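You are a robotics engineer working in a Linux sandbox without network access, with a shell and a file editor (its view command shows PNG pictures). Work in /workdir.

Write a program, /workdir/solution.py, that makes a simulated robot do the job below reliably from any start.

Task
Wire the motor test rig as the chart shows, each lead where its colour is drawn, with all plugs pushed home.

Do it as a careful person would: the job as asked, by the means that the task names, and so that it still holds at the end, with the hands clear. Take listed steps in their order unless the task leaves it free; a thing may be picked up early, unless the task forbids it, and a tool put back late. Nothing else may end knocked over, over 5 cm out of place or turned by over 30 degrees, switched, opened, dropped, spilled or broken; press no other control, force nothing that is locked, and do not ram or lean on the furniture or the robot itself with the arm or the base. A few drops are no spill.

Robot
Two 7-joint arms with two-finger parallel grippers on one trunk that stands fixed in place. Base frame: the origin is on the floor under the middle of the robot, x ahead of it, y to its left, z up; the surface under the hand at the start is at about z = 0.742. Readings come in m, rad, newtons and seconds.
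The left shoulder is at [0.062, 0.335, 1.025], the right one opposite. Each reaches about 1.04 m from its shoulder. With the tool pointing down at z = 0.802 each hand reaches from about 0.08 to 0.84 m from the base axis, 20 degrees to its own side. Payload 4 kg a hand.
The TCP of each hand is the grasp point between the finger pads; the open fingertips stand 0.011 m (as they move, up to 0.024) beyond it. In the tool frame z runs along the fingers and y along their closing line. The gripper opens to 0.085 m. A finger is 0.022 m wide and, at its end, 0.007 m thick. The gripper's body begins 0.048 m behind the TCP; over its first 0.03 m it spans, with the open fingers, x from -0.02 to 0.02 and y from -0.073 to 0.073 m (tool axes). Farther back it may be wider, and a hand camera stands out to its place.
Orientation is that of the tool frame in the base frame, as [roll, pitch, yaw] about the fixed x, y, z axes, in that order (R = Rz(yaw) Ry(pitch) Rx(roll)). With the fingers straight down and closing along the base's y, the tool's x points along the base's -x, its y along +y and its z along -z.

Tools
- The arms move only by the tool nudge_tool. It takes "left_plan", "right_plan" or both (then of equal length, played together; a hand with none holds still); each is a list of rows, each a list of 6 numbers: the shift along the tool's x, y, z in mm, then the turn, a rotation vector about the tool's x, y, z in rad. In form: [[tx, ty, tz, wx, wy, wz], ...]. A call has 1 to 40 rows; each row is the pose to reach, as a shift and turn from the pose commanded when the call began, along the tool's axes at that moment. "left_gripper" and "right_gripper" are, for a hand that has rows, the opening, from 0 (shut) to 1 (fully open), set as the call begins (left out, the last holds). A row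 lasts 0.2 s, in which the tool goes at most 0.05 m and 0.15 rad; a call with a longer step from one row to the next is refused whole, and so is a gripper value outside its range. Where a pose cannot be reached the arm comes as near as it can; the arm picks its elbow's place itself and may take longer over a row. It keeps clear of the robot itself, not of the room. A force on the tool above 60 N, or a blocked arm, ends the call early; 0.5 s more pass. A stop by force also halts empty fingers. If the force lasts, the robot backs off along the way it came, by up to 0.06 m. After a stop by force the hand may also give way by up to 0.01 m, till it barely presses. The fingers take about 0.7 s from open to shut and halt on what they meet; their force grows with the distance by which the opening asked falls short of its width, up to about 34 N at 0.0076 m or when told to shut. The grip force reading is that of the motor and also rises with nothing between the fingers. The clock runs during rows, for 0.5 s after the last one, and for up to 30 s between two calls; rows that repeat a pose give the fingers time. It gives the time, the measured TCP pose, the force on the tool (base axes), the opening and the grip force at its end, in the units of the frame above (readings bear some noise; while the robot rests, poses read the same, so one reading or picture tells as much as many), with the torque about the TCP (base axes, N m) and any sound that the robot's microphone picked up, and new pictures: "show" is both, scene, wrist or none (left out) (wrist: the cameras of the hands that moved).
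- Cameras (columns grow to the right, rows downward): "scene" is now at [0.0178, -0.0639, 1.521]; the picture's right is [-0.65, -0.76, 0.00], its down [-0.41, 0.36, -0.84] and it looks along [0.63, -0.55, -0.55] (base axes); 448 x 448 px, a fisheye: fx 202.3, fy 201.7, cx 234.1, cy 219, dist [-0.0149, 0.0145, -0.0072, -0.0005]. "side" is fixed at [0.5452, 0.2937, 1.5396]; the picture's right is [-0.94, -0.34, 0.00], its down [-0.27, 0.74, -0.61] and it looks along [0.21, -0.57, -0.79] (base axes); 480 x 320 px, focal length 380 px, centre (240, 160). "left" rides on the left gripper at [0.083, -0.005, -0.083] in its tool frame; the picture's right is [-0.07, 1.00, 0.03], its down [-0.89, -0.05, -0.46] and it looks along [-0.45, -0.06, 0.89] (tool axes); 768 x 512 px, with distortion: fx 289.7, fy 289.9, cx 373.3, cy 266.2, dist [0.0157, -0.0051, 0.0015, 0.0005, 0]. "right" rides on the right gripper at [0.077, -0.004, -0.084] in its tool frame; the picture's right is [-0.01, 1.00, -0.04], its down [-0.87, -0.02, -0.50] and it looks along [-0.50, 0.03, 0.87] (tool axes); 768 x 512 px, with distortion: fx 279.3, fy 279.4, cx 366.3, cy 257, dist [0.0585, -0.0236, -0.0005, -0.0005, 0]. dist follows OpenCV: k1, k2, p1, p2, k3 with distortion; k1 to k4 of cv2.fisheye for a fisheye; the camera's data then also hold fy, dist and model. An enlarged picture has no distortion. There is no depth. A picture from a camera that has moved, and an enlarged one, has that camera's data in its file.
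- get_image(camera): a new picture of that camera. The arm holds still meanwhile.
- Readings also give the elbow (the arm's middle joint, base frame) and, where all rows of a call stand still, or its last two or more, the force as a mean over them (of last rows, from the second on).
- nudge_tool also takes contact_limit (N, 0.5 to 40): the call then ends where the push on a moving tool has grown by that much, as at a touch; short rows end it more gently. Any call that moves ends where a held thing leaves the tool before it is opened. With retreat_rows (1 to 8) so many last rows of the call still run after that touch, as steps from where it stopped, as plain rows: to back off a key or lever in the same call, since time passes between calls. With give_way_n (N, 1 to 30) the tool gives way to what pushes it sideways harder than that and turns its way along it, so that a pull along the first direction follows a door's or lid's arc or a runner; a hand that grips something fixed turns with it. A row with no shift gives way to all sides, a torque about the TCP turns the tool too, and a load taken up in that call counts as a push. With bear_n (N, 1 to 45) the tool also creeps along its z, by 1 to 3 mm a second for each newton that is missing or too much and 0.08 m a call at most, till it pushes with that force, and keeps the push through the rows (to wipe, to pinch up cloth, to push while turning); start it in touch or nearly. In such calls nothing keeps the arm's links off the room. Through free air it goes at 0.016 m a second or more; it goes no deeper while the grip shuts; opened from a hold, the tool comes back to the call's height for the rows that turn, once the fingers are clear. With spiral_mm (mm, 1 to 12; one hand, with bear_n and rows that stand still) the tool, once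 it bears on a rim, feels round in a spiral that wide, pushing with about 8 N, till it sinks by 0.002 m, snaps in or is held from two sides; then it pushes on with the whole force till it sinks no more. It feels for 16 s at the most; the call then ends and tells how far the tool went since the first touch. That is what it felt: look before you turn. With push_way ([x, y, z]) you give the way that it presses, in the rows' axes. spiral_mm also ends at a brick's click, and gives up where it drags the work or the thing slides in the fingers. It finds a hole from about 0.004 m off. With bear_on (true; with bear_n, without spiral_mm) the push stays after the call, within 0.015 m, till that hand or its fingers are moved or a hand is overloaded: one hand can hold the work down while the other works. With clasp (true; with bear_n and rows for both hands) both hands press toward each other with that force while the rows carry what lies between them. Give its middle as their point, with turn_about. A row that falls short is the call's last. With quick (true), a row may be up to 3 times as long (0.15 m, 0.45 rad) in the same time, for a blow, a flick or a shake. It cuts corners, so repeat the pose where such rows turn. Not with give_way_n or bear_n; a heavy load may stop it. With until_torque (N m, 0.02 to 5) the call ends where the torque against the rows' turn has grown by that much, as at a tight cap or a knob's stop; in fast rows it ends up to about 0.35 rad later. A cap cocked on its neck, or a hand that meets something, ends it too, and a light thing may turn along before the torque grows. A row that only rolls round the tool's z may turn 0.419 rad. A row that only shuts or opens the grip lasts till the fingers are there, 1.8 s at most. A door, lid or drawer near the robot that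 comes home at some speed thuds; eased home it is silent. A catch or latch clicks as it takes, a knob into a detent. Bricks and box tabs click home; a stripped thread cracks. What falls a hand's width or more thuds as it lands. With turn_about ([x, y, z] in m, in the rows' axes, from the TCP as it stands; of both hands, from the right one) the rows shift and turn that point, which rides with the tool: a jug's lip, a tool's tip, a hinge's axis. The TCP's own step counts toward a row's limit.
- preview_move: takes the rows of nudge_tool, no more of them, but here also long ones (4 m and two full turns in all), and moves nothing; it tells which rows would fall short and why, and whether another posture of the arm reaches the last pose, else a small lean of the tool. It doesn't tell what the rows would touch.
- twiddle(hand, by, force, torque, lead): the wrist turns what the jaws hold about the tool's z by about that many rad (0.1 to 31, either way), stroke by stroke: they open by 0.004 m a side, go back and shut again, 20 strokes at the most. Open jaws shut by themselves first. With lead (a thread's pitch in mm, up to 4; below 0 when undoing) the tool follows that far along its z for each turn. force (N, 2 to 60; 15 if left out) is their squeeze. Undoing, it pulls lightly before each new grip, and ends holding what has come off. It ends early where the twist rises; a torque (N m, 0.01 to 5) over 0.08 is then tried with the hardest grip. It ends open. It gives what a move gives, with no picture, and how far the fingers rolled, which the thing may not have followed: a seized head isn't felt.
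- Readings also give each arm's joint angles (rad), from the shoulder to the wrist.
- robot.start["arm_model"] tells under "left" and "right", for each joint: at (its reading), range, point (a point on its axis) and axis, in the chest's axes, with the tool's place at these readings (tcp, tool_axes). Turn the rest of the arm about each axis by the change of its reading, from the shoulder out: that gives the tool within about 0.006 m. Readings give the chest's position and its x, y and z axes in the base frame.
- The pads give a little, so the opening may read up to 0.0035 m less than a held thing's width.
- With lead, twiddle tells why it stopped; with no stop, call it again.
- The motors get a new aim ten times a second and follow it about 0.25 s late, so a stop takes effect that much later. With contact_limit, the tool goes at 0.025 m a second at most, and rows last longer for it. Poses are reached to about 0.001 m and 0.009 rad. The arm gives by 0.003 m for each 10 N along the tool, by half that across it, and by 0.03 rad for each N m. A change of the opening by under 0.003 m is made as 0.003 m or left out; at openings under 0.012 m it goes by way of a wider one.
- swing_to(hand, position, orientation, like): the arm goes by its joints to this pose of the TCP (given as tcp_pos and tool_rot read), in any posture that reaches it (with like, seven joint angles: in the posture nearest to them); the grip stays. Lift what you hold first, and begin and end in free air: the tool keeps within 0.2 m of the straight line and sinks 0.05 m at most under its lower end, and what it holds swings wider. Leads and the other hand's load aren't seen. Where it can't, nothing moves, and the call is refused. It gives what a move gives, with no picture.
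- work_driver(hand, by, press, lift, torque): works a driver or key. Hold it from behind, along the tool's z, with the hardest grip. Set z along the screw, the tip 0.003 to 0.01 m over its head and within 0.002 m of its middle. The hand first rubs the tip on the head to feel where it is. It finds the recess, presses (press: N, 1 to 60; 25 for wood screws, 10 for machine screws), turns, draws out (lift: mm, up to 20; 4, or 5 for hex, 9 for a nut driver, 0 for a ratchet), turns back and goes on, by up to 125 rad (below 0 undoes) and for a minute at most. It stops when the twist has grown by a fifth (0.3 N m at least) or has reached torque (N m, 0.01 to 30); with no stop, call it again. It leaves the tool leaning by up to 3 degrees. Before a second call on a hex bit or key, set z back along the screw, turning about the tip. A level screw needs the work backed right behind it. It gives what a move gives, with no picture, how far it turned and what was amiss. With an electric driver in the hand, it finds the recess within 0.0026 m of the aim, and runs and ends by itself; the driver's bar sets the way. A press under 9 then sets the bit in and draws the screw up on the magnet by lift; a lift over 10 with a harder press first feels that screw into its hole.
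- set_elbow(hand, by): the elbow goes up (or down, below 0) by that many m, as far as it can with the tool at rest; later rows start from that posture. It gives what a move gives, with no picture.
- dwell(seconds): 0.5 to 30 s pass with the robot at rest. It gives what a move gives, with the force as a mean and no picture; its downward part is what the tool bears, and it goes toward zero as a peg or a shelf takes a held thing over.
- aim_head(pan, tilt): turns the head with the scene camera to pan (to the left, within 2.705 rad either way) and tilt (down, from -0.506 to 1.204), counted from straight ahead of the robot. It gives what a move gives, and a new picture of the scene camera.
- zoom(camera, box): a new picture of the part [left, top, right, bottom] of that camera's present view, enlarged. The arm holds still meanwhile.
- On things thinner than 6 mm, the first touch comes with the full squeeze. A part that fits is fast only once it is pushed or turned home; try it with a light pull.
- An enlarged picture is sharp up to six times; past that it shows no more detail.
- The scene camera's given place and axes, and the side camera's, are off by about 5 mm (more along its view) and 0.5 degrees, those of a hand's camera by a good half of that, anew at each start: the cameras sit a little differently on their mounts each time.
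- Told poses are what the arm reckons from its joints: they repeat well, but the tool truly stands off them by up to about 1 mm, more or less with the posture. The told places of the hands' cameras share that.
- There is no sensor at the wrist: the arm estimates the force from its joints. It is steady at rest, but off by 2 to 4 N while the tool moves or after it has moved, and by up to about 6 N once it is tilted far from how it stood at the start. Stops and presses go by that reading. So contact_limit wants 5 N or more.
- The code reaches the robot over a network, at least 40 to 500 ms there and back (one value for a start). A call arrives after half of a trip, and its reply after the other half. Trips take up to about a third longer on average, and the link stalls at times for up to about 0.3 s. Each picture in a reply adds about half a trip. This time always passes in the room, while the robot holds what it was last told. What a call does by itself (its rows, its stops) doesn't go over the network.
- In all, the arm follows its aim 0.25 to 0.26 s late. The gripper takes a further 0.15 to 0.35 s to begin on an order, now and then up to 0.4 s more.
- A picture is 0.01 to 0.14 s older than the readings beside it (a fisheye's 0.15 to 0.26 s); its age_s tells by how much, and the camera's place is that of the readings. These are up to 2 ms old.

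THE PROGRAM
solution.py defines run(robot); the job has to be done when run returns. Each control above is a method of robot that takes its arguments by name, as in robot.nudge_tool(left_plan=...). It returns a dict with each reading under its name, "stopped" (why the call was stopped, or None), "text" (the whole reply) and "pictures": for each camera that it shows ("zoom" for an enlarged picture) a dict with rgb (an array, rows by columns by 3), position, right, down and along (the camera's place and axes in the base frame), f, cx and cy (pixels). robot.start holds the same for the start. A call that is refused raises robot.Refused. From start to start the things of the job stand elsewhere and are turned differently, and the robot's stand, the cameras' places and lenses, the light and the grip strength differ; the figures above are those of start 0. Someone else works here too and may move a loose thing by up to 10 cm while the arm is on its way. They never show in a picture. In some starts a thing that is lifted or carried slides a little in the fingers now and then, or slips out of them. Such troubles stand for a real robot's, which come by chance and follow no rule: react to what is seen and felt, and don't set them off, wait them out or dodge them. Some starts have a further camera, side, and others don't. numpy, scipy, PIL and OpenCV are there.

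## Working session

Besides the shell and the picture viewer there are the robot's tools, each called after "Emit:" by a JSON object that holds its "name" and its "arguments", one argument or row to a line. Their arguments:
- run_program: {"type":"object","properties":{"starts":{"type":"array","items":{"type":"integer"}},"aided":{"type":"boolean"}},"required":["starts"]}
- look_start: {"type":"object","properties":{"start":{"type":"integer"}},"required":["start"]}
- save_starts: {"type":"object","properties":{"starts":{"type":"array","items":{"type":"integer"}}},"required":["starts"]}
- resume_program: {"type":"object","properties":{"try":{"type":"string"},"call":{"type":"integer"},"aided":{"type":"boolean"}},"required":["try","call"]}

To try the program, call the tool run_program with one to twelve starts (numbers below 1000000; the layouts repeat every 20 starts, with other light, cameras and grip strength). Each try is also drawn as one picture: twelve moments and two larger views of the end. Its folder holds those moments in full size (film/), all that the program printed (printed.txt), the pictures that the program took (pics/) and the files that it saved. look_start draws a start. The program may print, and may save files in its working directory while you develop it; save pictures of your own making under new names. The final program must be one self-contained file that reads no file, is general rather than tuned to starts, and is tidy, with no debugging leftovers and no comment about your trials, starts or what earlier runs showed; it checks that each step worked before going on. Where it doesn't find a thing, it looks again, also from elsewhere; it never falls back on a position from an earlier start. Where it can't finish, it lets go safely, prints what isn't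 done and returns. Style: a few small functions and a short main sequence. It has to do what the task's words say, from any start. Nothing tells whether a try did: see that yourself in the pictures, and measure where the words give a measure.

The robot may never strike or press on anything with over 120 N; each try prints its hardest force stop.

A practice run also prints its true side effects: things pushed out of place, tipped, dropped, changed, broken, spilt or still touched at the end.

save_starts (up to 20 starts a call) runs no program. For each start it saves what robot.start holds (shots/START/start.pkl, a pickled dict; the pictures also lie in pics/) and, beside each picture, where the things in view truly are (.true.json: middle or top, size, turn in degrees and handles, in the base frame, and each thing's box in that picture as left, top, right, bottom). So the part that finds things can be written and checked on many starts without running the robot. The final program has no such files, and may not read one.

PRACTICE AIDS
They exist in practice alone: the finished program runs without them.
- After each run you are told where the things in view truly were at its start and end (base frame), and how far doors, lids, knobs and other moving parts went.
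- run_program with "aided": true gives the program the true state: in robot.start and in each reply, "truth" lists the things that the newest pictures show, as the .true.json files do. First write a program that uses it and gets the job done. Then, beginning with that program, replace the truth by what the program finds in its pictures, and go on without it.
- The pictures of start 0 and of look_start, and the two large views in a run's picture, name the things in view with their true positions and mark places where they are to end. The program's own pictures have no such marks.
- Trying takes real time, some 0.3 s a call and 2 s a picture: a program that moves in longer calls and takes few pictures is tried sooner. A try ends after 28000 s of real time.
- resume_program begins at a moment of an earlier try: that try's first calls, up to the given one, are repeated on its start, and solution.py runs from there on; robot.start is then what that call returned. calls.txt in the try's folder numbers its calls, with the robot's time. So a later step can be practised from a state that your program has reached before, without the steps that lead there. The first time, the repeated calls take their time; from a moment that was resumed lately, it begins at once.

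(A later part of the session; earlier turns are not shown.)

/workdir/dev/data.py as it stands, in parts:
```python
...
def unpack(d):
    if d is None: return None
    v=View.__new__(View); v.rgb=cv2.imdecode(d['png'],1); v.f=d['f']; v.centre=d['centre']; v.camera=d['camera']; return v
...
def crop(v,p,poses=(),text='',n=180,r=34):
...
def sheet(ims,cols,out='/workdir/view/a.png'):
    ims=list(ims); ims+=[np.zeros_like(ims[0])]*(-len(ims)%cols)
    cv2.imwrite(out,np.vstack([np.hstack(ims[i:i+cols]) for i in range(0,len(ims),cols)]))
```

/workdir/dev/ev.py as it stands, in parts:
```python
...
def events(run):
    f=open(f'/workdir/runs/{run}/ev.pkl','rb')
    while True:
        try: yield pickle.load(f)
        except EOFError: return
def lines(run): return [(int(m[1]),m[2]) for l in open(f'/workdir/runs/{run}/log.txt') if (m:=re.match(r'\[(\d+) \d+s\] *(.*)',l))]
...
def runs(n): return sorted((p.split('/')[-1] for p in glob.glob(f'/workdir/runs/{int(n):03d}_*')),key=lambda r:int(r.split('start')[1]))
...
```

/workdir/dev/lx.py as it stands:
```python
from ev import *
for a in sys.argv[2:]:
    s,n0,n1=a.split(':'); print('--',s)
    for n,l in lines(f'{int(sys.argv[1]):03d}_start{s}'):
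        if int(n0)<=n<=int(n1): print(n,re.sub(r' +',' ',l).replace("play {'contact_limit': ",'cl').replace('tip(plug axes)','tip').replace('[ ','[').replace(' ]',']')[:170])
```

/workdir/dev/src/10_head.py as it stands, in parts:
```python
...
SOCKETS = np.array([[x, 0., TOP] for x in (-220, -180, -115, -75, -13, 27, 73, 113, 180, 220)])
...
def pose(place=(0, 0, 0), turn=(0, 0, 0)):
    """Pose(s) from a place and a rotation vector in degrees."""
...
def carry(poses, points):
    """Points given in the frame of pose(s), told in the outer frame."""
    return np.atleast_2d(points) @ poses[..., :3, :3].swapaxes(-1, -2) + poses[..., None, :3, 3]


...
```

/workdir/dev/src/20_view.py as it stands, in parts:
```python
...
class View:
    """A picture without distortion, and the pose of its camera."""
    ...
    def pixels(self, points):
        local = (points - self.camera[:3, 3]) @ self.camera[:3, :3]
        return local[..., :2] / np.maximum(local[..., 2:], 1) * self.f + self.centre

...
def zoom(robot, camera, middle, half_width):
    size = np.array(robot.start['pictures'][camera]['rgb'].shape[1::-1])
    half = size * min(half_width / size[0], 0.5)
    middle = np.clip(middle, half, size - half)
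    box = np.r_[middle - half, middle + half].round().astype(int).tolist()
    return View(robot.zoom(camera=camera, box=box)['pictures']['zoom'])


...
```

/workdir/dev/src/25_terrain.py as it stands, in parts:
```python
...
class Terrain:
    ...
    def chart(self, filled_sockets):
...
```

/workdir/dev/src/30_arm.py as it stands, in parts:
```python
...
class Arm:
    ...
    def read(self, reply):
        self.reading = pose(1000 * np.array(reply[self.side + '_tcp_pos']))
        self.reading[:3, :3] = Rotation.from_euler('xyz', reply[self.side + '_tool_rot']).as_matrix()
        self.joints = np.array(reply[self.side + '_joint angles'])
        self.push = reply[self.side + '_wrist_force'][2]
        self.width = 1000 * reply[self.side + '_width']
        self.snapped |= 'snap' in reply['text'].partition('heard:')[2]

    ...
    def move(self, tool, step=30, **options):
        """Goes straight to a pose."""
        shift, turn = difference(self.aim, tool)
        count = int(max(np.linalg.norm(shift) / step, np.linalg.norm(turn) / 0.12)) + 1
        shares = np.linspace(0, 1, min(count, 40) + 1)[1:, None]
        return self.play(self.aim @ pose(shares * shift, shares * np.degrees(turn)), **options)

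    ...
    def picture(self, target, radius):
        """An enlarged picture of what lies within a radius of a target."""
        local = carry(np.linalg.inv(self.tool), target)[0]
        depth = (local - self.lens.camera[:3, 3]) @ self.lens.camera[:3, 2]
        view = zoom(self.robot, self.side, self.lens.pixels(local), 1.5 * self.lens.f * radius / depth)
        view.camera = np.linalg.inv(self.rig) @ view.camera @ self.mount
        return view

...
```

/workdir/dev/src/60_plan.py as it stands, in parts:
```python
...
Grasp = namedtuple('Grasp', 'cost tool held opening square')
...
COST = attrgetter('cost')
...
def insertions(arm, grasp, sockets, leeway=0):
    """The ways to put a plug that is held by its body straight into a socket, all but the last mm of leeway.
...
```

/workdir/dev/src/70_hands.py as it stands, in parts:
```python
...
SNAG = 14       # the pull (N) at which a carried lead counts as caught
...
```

```bash
cd /workdir/dev; export OMP_NUM_THREADS=1; cat > t46.py <<'EOF'
# rejected plugs: last in-hand picture and two views of the standing plug
from ev import *
T=[]
for r in runs(sys.argv[1]):
    L=lines(r); E=[e for e in events(r) if e['kind'] in ('hand','inspect')]; p=''
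    for n,l in L:
        if l.startswith('plan'): p=''
        if l.startswith('pushed'): w=l.split(); p+=f" {w[1]}/{float(w[3]):.0f}{'s'*(w[-1]=='True')}"
        if l.startswith('PRESS'):
            w=l.split()
            if w[2] not in ('0','None'):
                k=int(w[1]); h=[e for e in E if e['kind']=='hand' and e['n']<n][-1]; i=[e for e in E if e['kind']=='inspect' and e['n']>n][0]
                v=unpack(h['views'][0]); v.camera=h['tool']@v.camera
                T+=[crop(v,SOCKETS[k]+25*Z,[],f'{r[9:]} {n} s{k} {w[2]}',160,45)]+[crop(unpack(d),SOCKETS[k]+10*Z,[],p*(j==0),160,32) for j,d in enumerate(i['views'][::2])]
            p=''
sheet(T,12)
EOF
python3 t46.py 19; python3 lx.py 19 108:725:742 101:628:663 | cut -c1-190
```

```text
-- 108
725 SURVEY [178. 110. 0.] blue 0.69 [124 153 6]
731 scan [124. 153. 6.] blue 0.67
731 INSPECT right blue 0.67 at [124.3 153.1 7.4] pin [-0.6 0.8 -0.1] sl [-0.8 -0.6 0.] moved 2
731 plan 4.6 grasp 2.0 o57 sq0 slant 57.7 z [0.1 0. -1.] socket None None
737 cl8} TOUCH at [123.8 165.2 30.1] d [0.6 -0.2 4.9] F [1.8 -2.7 2.3] w 57.3
738 play {} the force on the tool passed its limit at 182 N (the readings are from after the at [118.6 166.8 37.] d [-5.3 1.7 6.9] F [0.9 -1.9 3.6] w 0.0
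742 SETBACK the fingers missed the plug < <genexpr> wire_all wire attempt advance pick
-- 101
638 scan [-60. 102. 6.] yellow 0.91
638 INSPECT right yellow 0.91 at [-62.5 94. 6.6] pin [0.7 -0.7 0.] sl [0.6 0.7 0.4] moved 9
658 swing [1. 1.] [-0.4 0.4 -1.1 1.1 1.2 -1.2 -0.6] 
661 swing [1. 0.] [-0.1 0.1 -0.6 -0. 0.5 -0.2 -0.1] 
663 SETBACK the sockets were not made out < attempt advance plan use calibrate
```

View /workdir/view/a.png

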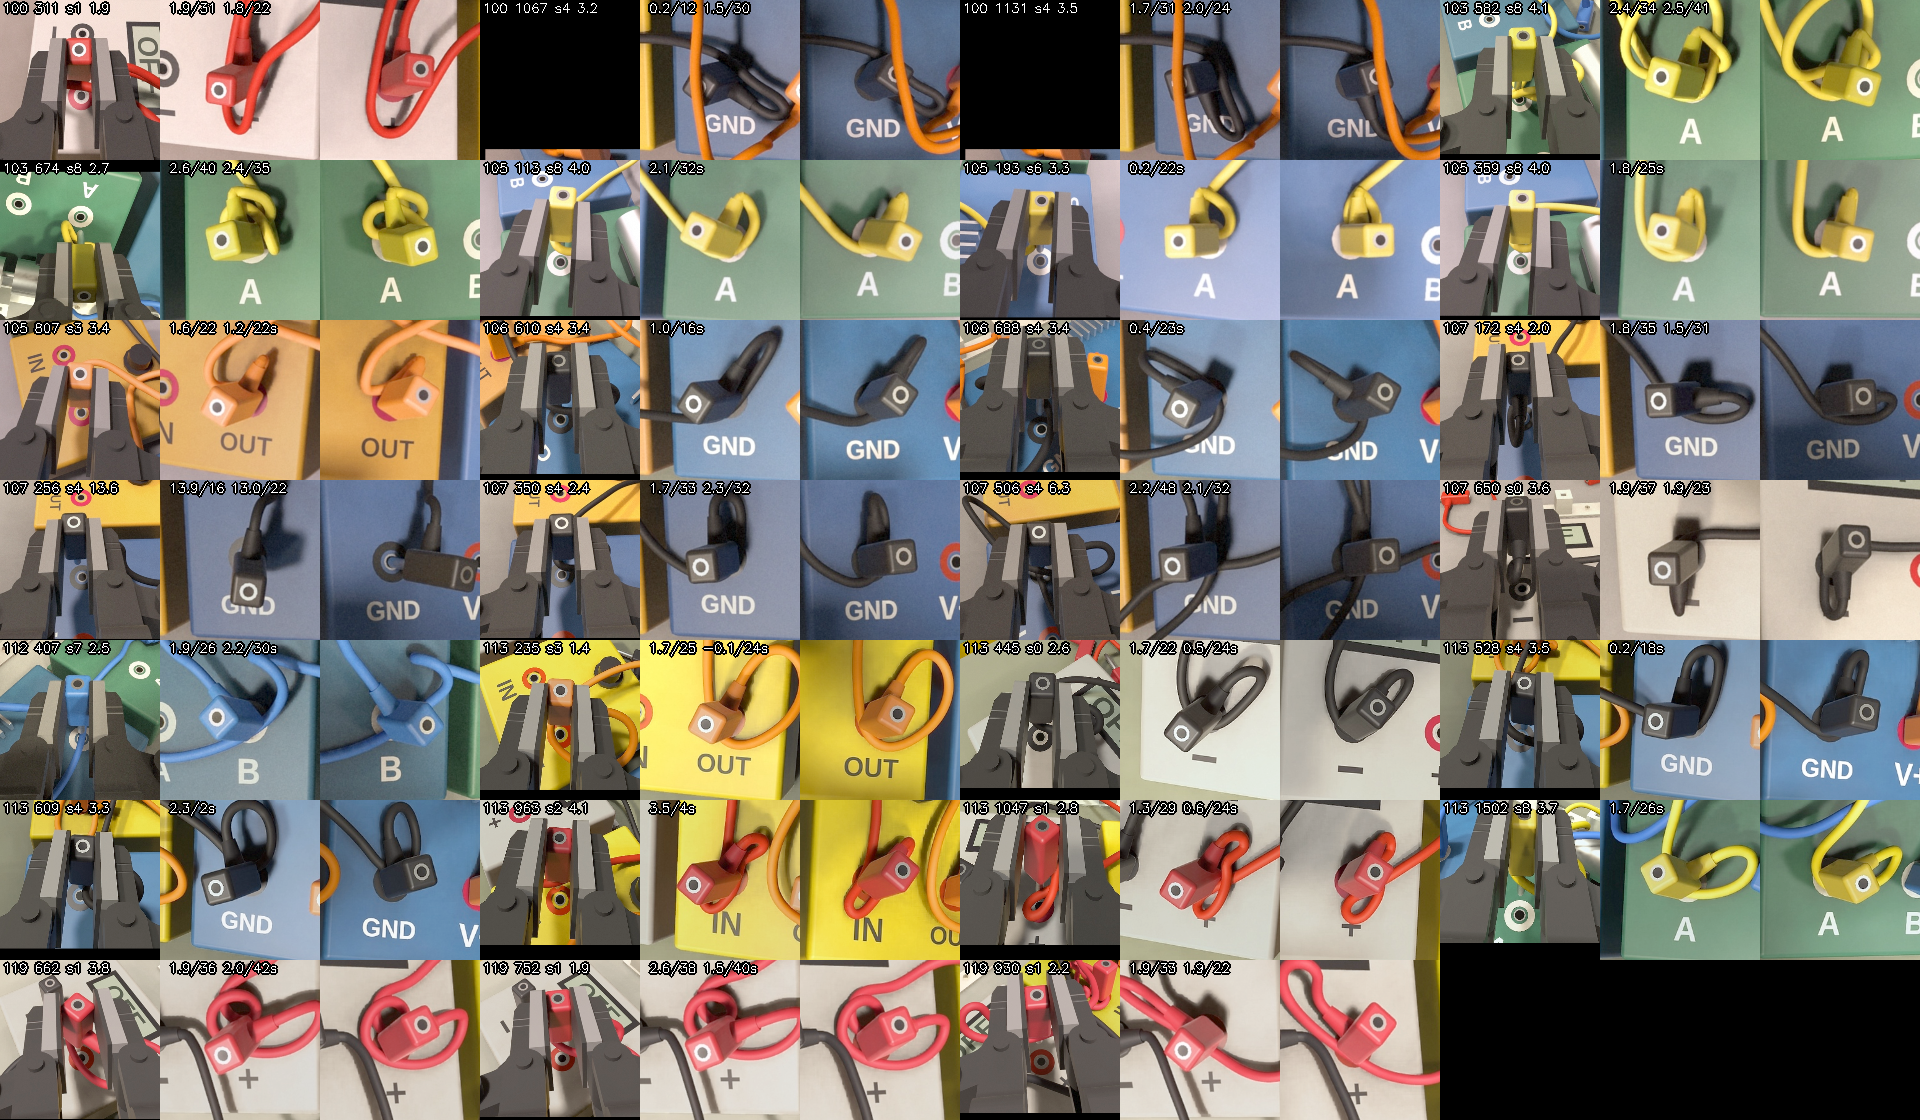

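```bash
cd /workdir/dev; python3 lx.py 19 105:66:100 113:185:225 107:66:100 | cut -c1-170; sed -n 76,92p ../runs/019_start105/calls.txt | tr '\n' ';'; python3 -c "
import pickle
print([s for s in range(20) if 'side' in pickle.load(open(f'/workdir/shots/{s}/start.pkl','rb'))['pictures']])"
```

```text
-- 105
70 scan [98. 105. 7.] yellow 1.10 | blue 0.09
70 INSPECT right yellow 1.10 at [97.5 105.2 5.9] pin [-1. -0.1 -0.] sl [0.1 -1. -0.] moved 1
70 plan 2.9 grasp 1.8 o21 sq1 slant -69.3 z [-0.3 -0.1 -0.9] socket 8 [0.2 1.]
79 picked w 11.9 miss [0.2 0. 0.2] F [0.1 0.4 -0.9]
81 in hand 0.48 d [-0.2 0. -0.2] tip [0. 0.5 0.1] slant -69.3 -69.7 w 11.9
86 in hand 0.79 d [0.1 0.4 -0.2] tip [0.4 -0.2 -0.2] slant -69.7 -69.2 w 11.9
88 cl7} TOUCH at [202.8 -9.6 77.7] d [0.3 0.3 12.2] F [-0.3 -1.5 2.9] w 11.9
89 play {'bear_n': 16, 'spiral_mm': 3} SANK at [204.2 -9.6 69.3] d [1.4 -0.1 -8.4] F [-0.3 -1.4 3.5] w 11.9
98 cl8} TOUCH at [180.3 0.9 99.3] d [0.3 0.9 18.5] F [-0.1 0.3 0.9] w 0.0
-- 113
187 scan [118. 187. 11.] orange 1.08
187 INSPECT right orange 1.08 at [115.4 188.5 6.9] pin [0.8 0.6 0.] sl [-0.5 0.8 -0.2] moved 5
187 plan 2.7 grasp 1.1 o21 sq1 slant -62.9 z [0.5 0.2 -0.9] socket 3 [0.3 0.9]
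197 picked w 12.1 miss [-1.3 0. -0.3] F [-0.9 -1.5 -2.8]
199 in hand 0.64 d [0.2 0.1 0.1] tip [0.3 -2.1 -0.2] slant -62.9 -59.6 w 12.1
203 swing [1. 0.] [0.5 0.3 0.8 0. -0.2 -0.6 -0.2] hold
206 in hand 0.77 d [0.5 -0.2 -0.7] tip [-0.2 -0.6 -0.8] slant -59.6 -58.0 w 12.1
208 cl7} TOUCH at [-55.7 -9.9 77.7] d [0.2 -0.9 3.7] F [-0.4 1.4 2.6] w 12.1
217 cl8} TOUCH at [-75.6 1.1 98.] d [-0.6 1.1 17.2] F [0.8 -0.4 2.] w 0.0
221 pushed 1.7 F 24.8 in 3 False
223 cl8} TOUCH at [-75.3 -0.3 97.2] d [-0.3 -0.3 16.4] F [0.3 -0.7 1.9] w 0.0
-- 107
67 SURVEY [260 150 0] blue 0.89 [293 114 5] | orange 0.89 [256 134 6] | yellow 0.85 [321 121 6] | blue 0.79 [161 186 6] | orange 0.75 [190 89 7] | yellow 0.45 [256 94 5]
73 scan [-60. 125. 8.] black 0.67 | red 0.53
73 INSPECT right black 0.67 at [-59. 125.5 7.2] pin [-0.3 -1. -0.] sl [1. -0.3 0.1] moved 1
73 plan 4.2 grasp 1.8 o21 sq1 slant -82.5 z [-0.1 -0.1 -1.] socket 4 [0.8 0.6]
81 picked w 12.1 miss [-0.3 0. 0.2] F [0.5 1.5 -1.2]
83 in hand 0.52 d [-1.1 -0.1 -0.3] tip [-0.1 0.3 1.1] slant -82.5 -82.3 w 12.1
89 in hand 0.66 d [-0.2 0.5 0.5] tip [0.7 -1.8 0.2] slant -82.3 -79.9 w 12.1
91 cl7} TOUCH at [-2.1 -13.4 91.6] d [-1.8 0.6 10.8] F [-2.3 -3.3 0.8] w 12.1
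92 play {'bear_n': 16, 'spiral_mm': 3} at [-0.4 -15.3 88.9] d [1.7 -1.9 -2.7] F [-4.9 -0.3 4.7] w 12.1
94 in hand 0.69 d [0.6 0.1 2.6] tip [0.9 -4.8 -0.2] slant -79.9 -76.0 w 12.1
96 cl7} TOUCH at [3.9 -13.3 96.7] d [3.7 -4.3 10.6] F [-2.7 -4.7 -0.7] w 12.1
97 play {'bear_n': 16, 'spiral_mm': 5} at [6.3 -8.3 92.6] d [2.4 4.9 -4.1] F [-6.9 -2.3 5.2] w 12.1
76 170.5 s nudge_tool;77 172.9 s nudge_tool;78 174.6 s nudge_tool;79 176.3 s nudge_tool;80 180.1 s nudge_tool;81 180.4 s zoom;82 183.6 s nudge_tool;83 186.4 s nudge_tool;84 189.0 s nudge_tool;85 190.9 s nudge_tool;86 191.2 s zoom;87 192.8 s nudge_tool;88 196.1 s nudge_tool;89 200.6 s nudge_tool;90 201.8 s nudge_tool;91 203.4 s nudge_tool;92 205.0 s nudge_tool;[0, 1, 2, 3, 4, 5, 6, 7, 8, 9, 10, 11, 12, 13, 14, 15, 16, 17, 18, 19]
```

```bash
cd /workdir/dev; cat > mkb3.py <<'EOF'
# mkb3.py RUN call variant
from ev import *
r,n=sys.argv[1],int(sys.argv[2]); E=list(events(r))
h=[e for e in E if e['kind']=='hand' and e['n']==n][0]; p=[e for e in E if e['kind']=='plan' and e['n']<n][-1]; i=[e for e in E if e['kind']=='inspect' and e['n']<n][-1]
open('b3.py','w').write(f"HELD, COL, SOCK, GT, FILLED, VAR = np.array({h['plug'][0].tolist()}), {int(h['plug'][1])}, {p['socket']}, np.array({p['grasp'][1].tolist()}), {set(map(int,i['filled']))}, {sys.argv[3]!r}\n"+open('b3_.py').read())
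EOF
cat > b3_.py <<'EOF'
def test(job):
    arm = job.arm; arm.shut = True; job.filled = set(FILLED); job.terrain.chart(job.filled)
    _START['pictures']['side'] = job.robot.get_image(camera='side')['pictures']['side']; side = View(_START['pictures']['side']); T = []
    def snap(t):
        p = carry(arm.reading @ HELD, 0 * Z)[0]
        a = cv2.resize(zoom(job.robot, 'side', side.pixels(p - 30 * Z), 55).rgb, (420, 280))[:, 40:380]
        b = cv2.resize(arm.picture(carry(arm.tool @ HELD, 15 * Z)[0], 80).rgb, (420, 280))[:, 40:380]
        im = np.ascontiguousarray(np.vstack([a, b])[..., ::-1]); cv2.putText(im, t, (3, 15), 0, 0.5, (255, 0, 255), 2); T.append(im); cv2.imwrite('seq.png', np.hstack(T))
    plan = min(insertions(arm, Grasp(0, GT, HELD, 20, True), [SOCK], leeway=4), key=COST)
    tool, s = plan.seated @ np.linalg.inv(HELD), plan.seated[:3, 0]
    snap('risen')
    for d, h in eval(VAR):
        (arm.travel if len(T) == 1 else lambda t, **k: arm.move(t, step=5, **k))(pose(d * s + h * Z) @ tool, contact_limit=SNAG); snap(f'{d} {h}')
EOF
export OMP_NUM_THREADS=1; python3 mkb3.py 019_start105 81 "(0,60),(40,200),(90,90),(10,34)"; python3 mkres.py 019_start105 b3.py
```

```text
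(no output)
```

Emit:
{"name": "resume_program", "arguments": {
  "try": "019_start105",
  "call": 81
}}

```text
start 105: the program ran to its end; ended at 260 s after 33 calls; force stops 0; side effects: none; picture: runs/020_start105/film.png
truly, at the start (base frame, m): black lead middle [0.726, -0.104, 0.75]; black plug middle [0.679, -0.169, 0.748], turned 179.0 degrees; black plug middle [0.68, -0.096, 0.744], turned -17.0 degrees; red lead middle [0.774, -0.137, 0.754]; red plug middle [0.752, -0.201, 0.744], turned -167.0 degrees; red plug middle [0.812, -0.183, 0.744], turned -156.0 degrees; orange lead middle [0.752, -0.136, 0.75]; orange plug middle [0.767, 0.015, 0.744], turned 0.0 degrees; orange plug middle [0.695, -0.237, 0.747], turned -23.0 degrees; yellow lead middle [0.764, -0.296, 0.75]; yellow plug middle [0.712, -0.341, 0.744], turned 30.0 degrees; yellow plug middle [0.722, -0.249, 0.747], turned -176.0 degrees; blue lead middle [0.805, -0.505, 0.746]; blue plug middle [0.789, -0.542, 0.748], turned 84.0 degrees; blue plug middle [0.795, -0.408, 0.745], turned -16.0 degrees; knurled nut middle [0.584, 0.133, 0.745], turned -54.0 degrees
truly, at the end (base frame, m): black lead middle [0.726, -0.104, 0.75]; black plug middle [0.679, -0.169, 0.748], turned 179.0 degrees; black plug middle [0.68, -0.096, 0.744], turned -16.0 degrees; red lead middle [0.774, -0.137, 0.754]; red plug middle [0.752, -0.201, 0.744], turned -167.0 degrees; red plug middle [0.812, -0.183, 0.744], turned -156.0 degrees; orange lead middle [0.751, -0.136, 0.749]; orange plug middle [0.767, 0.015, 0.744], turned 4.0 degrees; orange plug middle [0.691, -0.239, 0.748], turned -17.0 degrees; yellow lead middle [0.688, -0.391, 0.78]; yellow plug middle [0.614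, -0.435, 0.788], turned -169.0 degrees; yellow plug middle [0.71, -0.283, 0.745], turned -13.0 degrees; blue lead middle [0.805, -0.505, 0.746]; blue plug middle [0.789, -0.542, 0.748], turned 84.0 degrees; blue plug middle [0.795, -0.408, 0.745], turned -16.0 degrees; crossbar middle [0.533, 0.385, 0.748], turned -73.0 degrees
sim 260 real 100 cpu 1
```

View /workdir/runs/020_start105/seq.png

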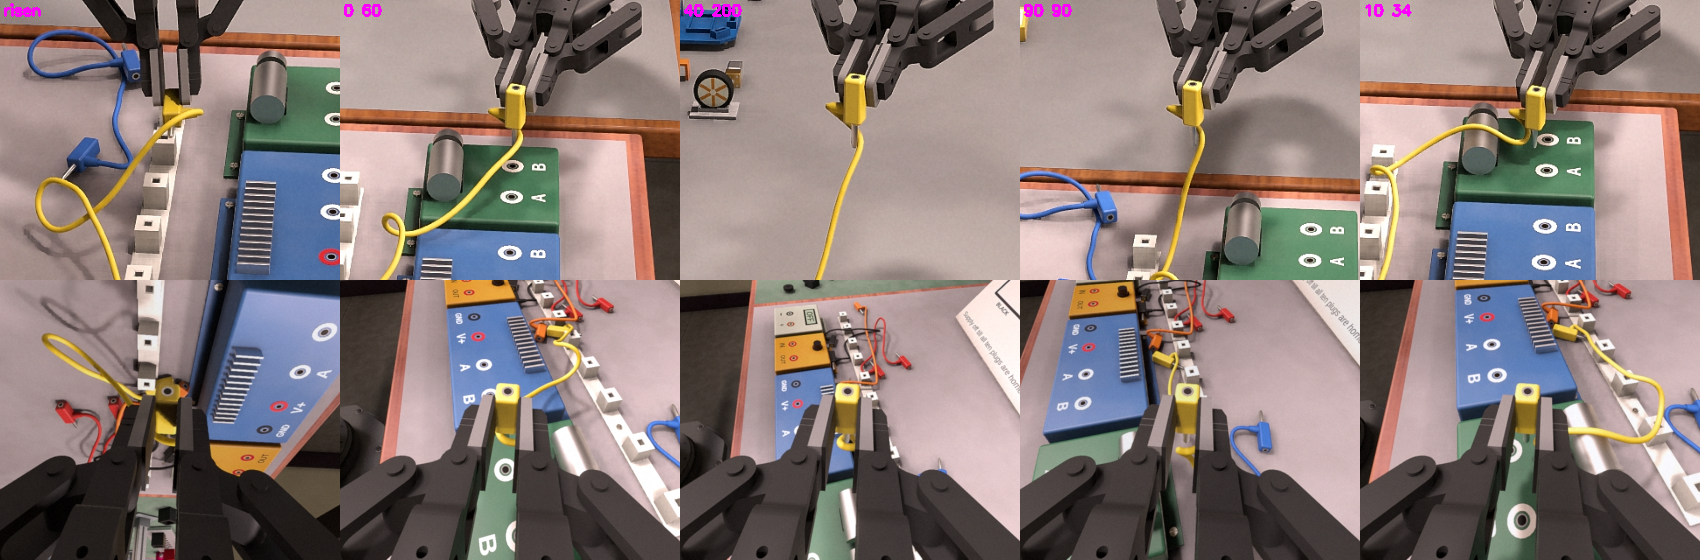

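```bash
cd /workdir/dev; export OMP_NUM_THREADS=1; python3 mkb3.py 019_start105 81 "(130,70),(80,60),(30,52),(0,34),(0,19)"; python3 mkres.py 019_start105 b3.py
```

```text
(no output)
```

Emit:
{"name": "resume_program", "arguments": {
  "try": "019_start105",
  "call": 81
}}

```text
start 105: the program ran to its end; ended at 205 s after 16 calls; force stops 0; side effects: none; picture: runs/021_start105/film.png
truly, at the start (base frame, m): black lead middle [0.726, -0.104, 0.75]; black plug middle [0.679, -0.169, 0.748], turned 179.0 degrees; black plug middle [0.68, -0.096, 0.744], turned -17.0 degrees; red lead middle [0.774, -0.137, 0.754]; red plug middle [0.752, -0.201, 0.744], turned -167.0 degrees; red plug middle [0.812, -0.183, 0.744], turned -156.0 degrees; orange lead middle [0.752, -0.136, 0.75]; orange plug middle [0.767, 0.015, 0.744], turned 0.0 degrees; orange plug middle [0.695, -0.237, 0.747], turned -23.0 degrees; yellow lead middle [0.764, -0.296, 0.75]; yellow plug middle [0.712, -0.341, 0.744], turned 30.0 degrees; yellow plug middle [0.722, -0.249, 0.747], turned -176.0 degrees; blue lead middle [0.805, -0.505, 0.746]; blue plug middle [0.789, -0.542, 0.748], turned 84.0 degrees; blue plug middle [0.795, -0.408, 0.745], turned -16.0 degrees; knurled nut middle [0.584, 0.133, 0.745], turned -54.0 degrees
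truly, at the end (base frame, m): black lead middle [0.726, -0.104, 0.75]; black plug middle [0.679, -0.169, 0.748], turned 179.0 degrees; black plug middle [0.68, -0.096, 0.744], turned -17.0 degrees; red lead middle [0.774, -0.137, 0.754]; red plug middle [0.752, -0.201, 0.744], turned -167.0 degrees; red plug middle [0.812, -0.183, 0.744], turned -156.0 degrees; orange lead middle [0.752, -0.136, 0.75]; orange plug middle [0.767, 0.015, 0.744], turned 0.0 degrees; orange plug middle [0.695, -0.237, 0.747], turned -23.0 degrees; yellow lead middle [0.763, -0.298, 0.75]; yellow plug middle [0.709, -0.335, 0.744], turned -169.0 degrees; yellow plug middle [0.722, -0.25, 0.747], turned -177.0 degrees; blue lead middle [0.805, -0.505, 0.746]; blue plug middle [0.789, -0.542, 0.748], turned 84.0 degrees; blue plug middle [0.795, -0.408, 0.745], turned -16.0 degrees; crossbar middle [0.533, 0.385, 0.748], turned -73.0 degrees
File "solution.py", line 1385, in run
    try: _run(_R(robot))
         ~~~~^^^^^^^^^^^
  File "solution.py", line 1314, in run
    test(job)
    ~~~~^^^^^
  File "solution.py", line 1306, in test
    (arm.travel if len(T) == 1 else lambda t, **k: arm.move(t, step=5, **k))(pose(d * s + h * Z) @ tool, contact_limit=SNAG); snap(f'{d} {h}')
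    ~~~~~~~~~~~~~~~~~~~~~~~~~~~~~~~~~~~~~~~~~~~~~~~~~~~~~~~~~~~~~~~~~~~~~~~~^^^^^^^^^^^^^^^^^^^^^^^^^^^^^^^^^^^^^^^^^^^^^^^^
  File "solution.py", line 352, in travel
    raise Setback('there is no way to a pose')
<run_path>.Setback: there is no way to a pose

sim 205 real 24 cpu 1
```

View /workdir/runs/021_start105/seq.png

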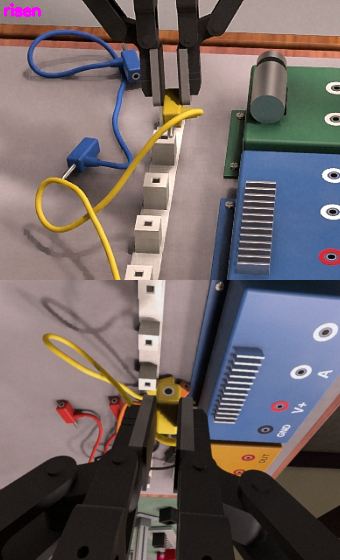

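```bash
cd /workdir/dev; export OMP_NUM_THREADS=1; python3 mkb3.py 019_start105 81 "(90,70),(30,52),(0,34),(-50,34),(0,34),(0,19)"; python3 mkres.py 019_start105 b3.py
```

```text
(no output)
```

Emit:
{"name": "resume_program", "arguments": {
  "try": "019_start105",
  "call": 81
}}

```text
start 105: the program ran to its end; ended at 252 s after 38 calls; force stops 0; side effects: none; picture: runs/022_start105/film.png
truly, at the start (base frame, m): black lead middle [0.726, -0.104, 0.75]; black plug middle [0.679, -0.169, 0.748], turned 179.0 degrees; black plug middle [0.68, -0.096, 0.744], turned -17.0 degrees; red lead middle [0.774, -0.137, 0.754]; red plug middle [0.752, -0.201, 0.744], turned -167.0 degrees; red plug middle [0.812, -0.183, 0.744], turned -156.0 degrees; orange lead middle [0.752, -0.136, 0.75]; orange plug middle [0.767, 0.015, 0.744], turned 0.0 degrees; orange plug middle [0.695, -0.237, 0.747], turned -23.0 degrees; yellow lead middle [0.764, -0.296, 0.75]; yellow plug middle [0.712, -0.341, 0.744], turned 30.0 degrees; yellow plug middle [0.722, -0.249, 0.747], turned -176.0 degrees; blue lead middle [0.805, -0.505, 0.746]; blue plug middle [0.789, -0.542, 0.748], turned 84.0 degrees; blue plug middle [0.795, -0.408, 0.745], turned -16.0 degrees; knurled nut middle [0.584, 0.133, 0.745], turned -54.0 degrees
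truly, at the end (base frame, m): black lead middle [0.726, -0.104, 0.75]; black plug middle [0.679, -0.169, 0.748], turned 179.0 degrees; black plug middle [0.68, -0.096, 0.744], turned -17.0 degrees; red lead middle [0.774, -0.137, 0.754]; red plug middle [0.752, -0.201, 0.744], turned -167.0 degrees; red plug middle [0.812, -0.183, 0.744], turned -156.0 degrees; orange lead middle [0.752, -0.136, 0.75]; orange plug middle [0.767, 0.015, 0.744], turned 0.0 degrees; orange plug middle [0.695, -0.237, 0.747], turned -23.0 degrees; yellow lead middle [0.677, -0.353, 0.782]; yellow plug middle [0.621, -0.438, 0.79], turned -104.0 degrees; yellow plug middle [0.727, -0.255, 0.748], turned -178.0 degrees; blue lead middle [0.805, -0.505, 0.746]; blue plug middle [0.789, -0.542, 0.748], turned 84.0 degrees; blue plug middle [0.795, -0.408, 0.745], turned -16.0 degrees; crossbar middle [0.533, 0.385, 0.748], turned -73.0 degrees
sim 252 real 88 cpu 1
```

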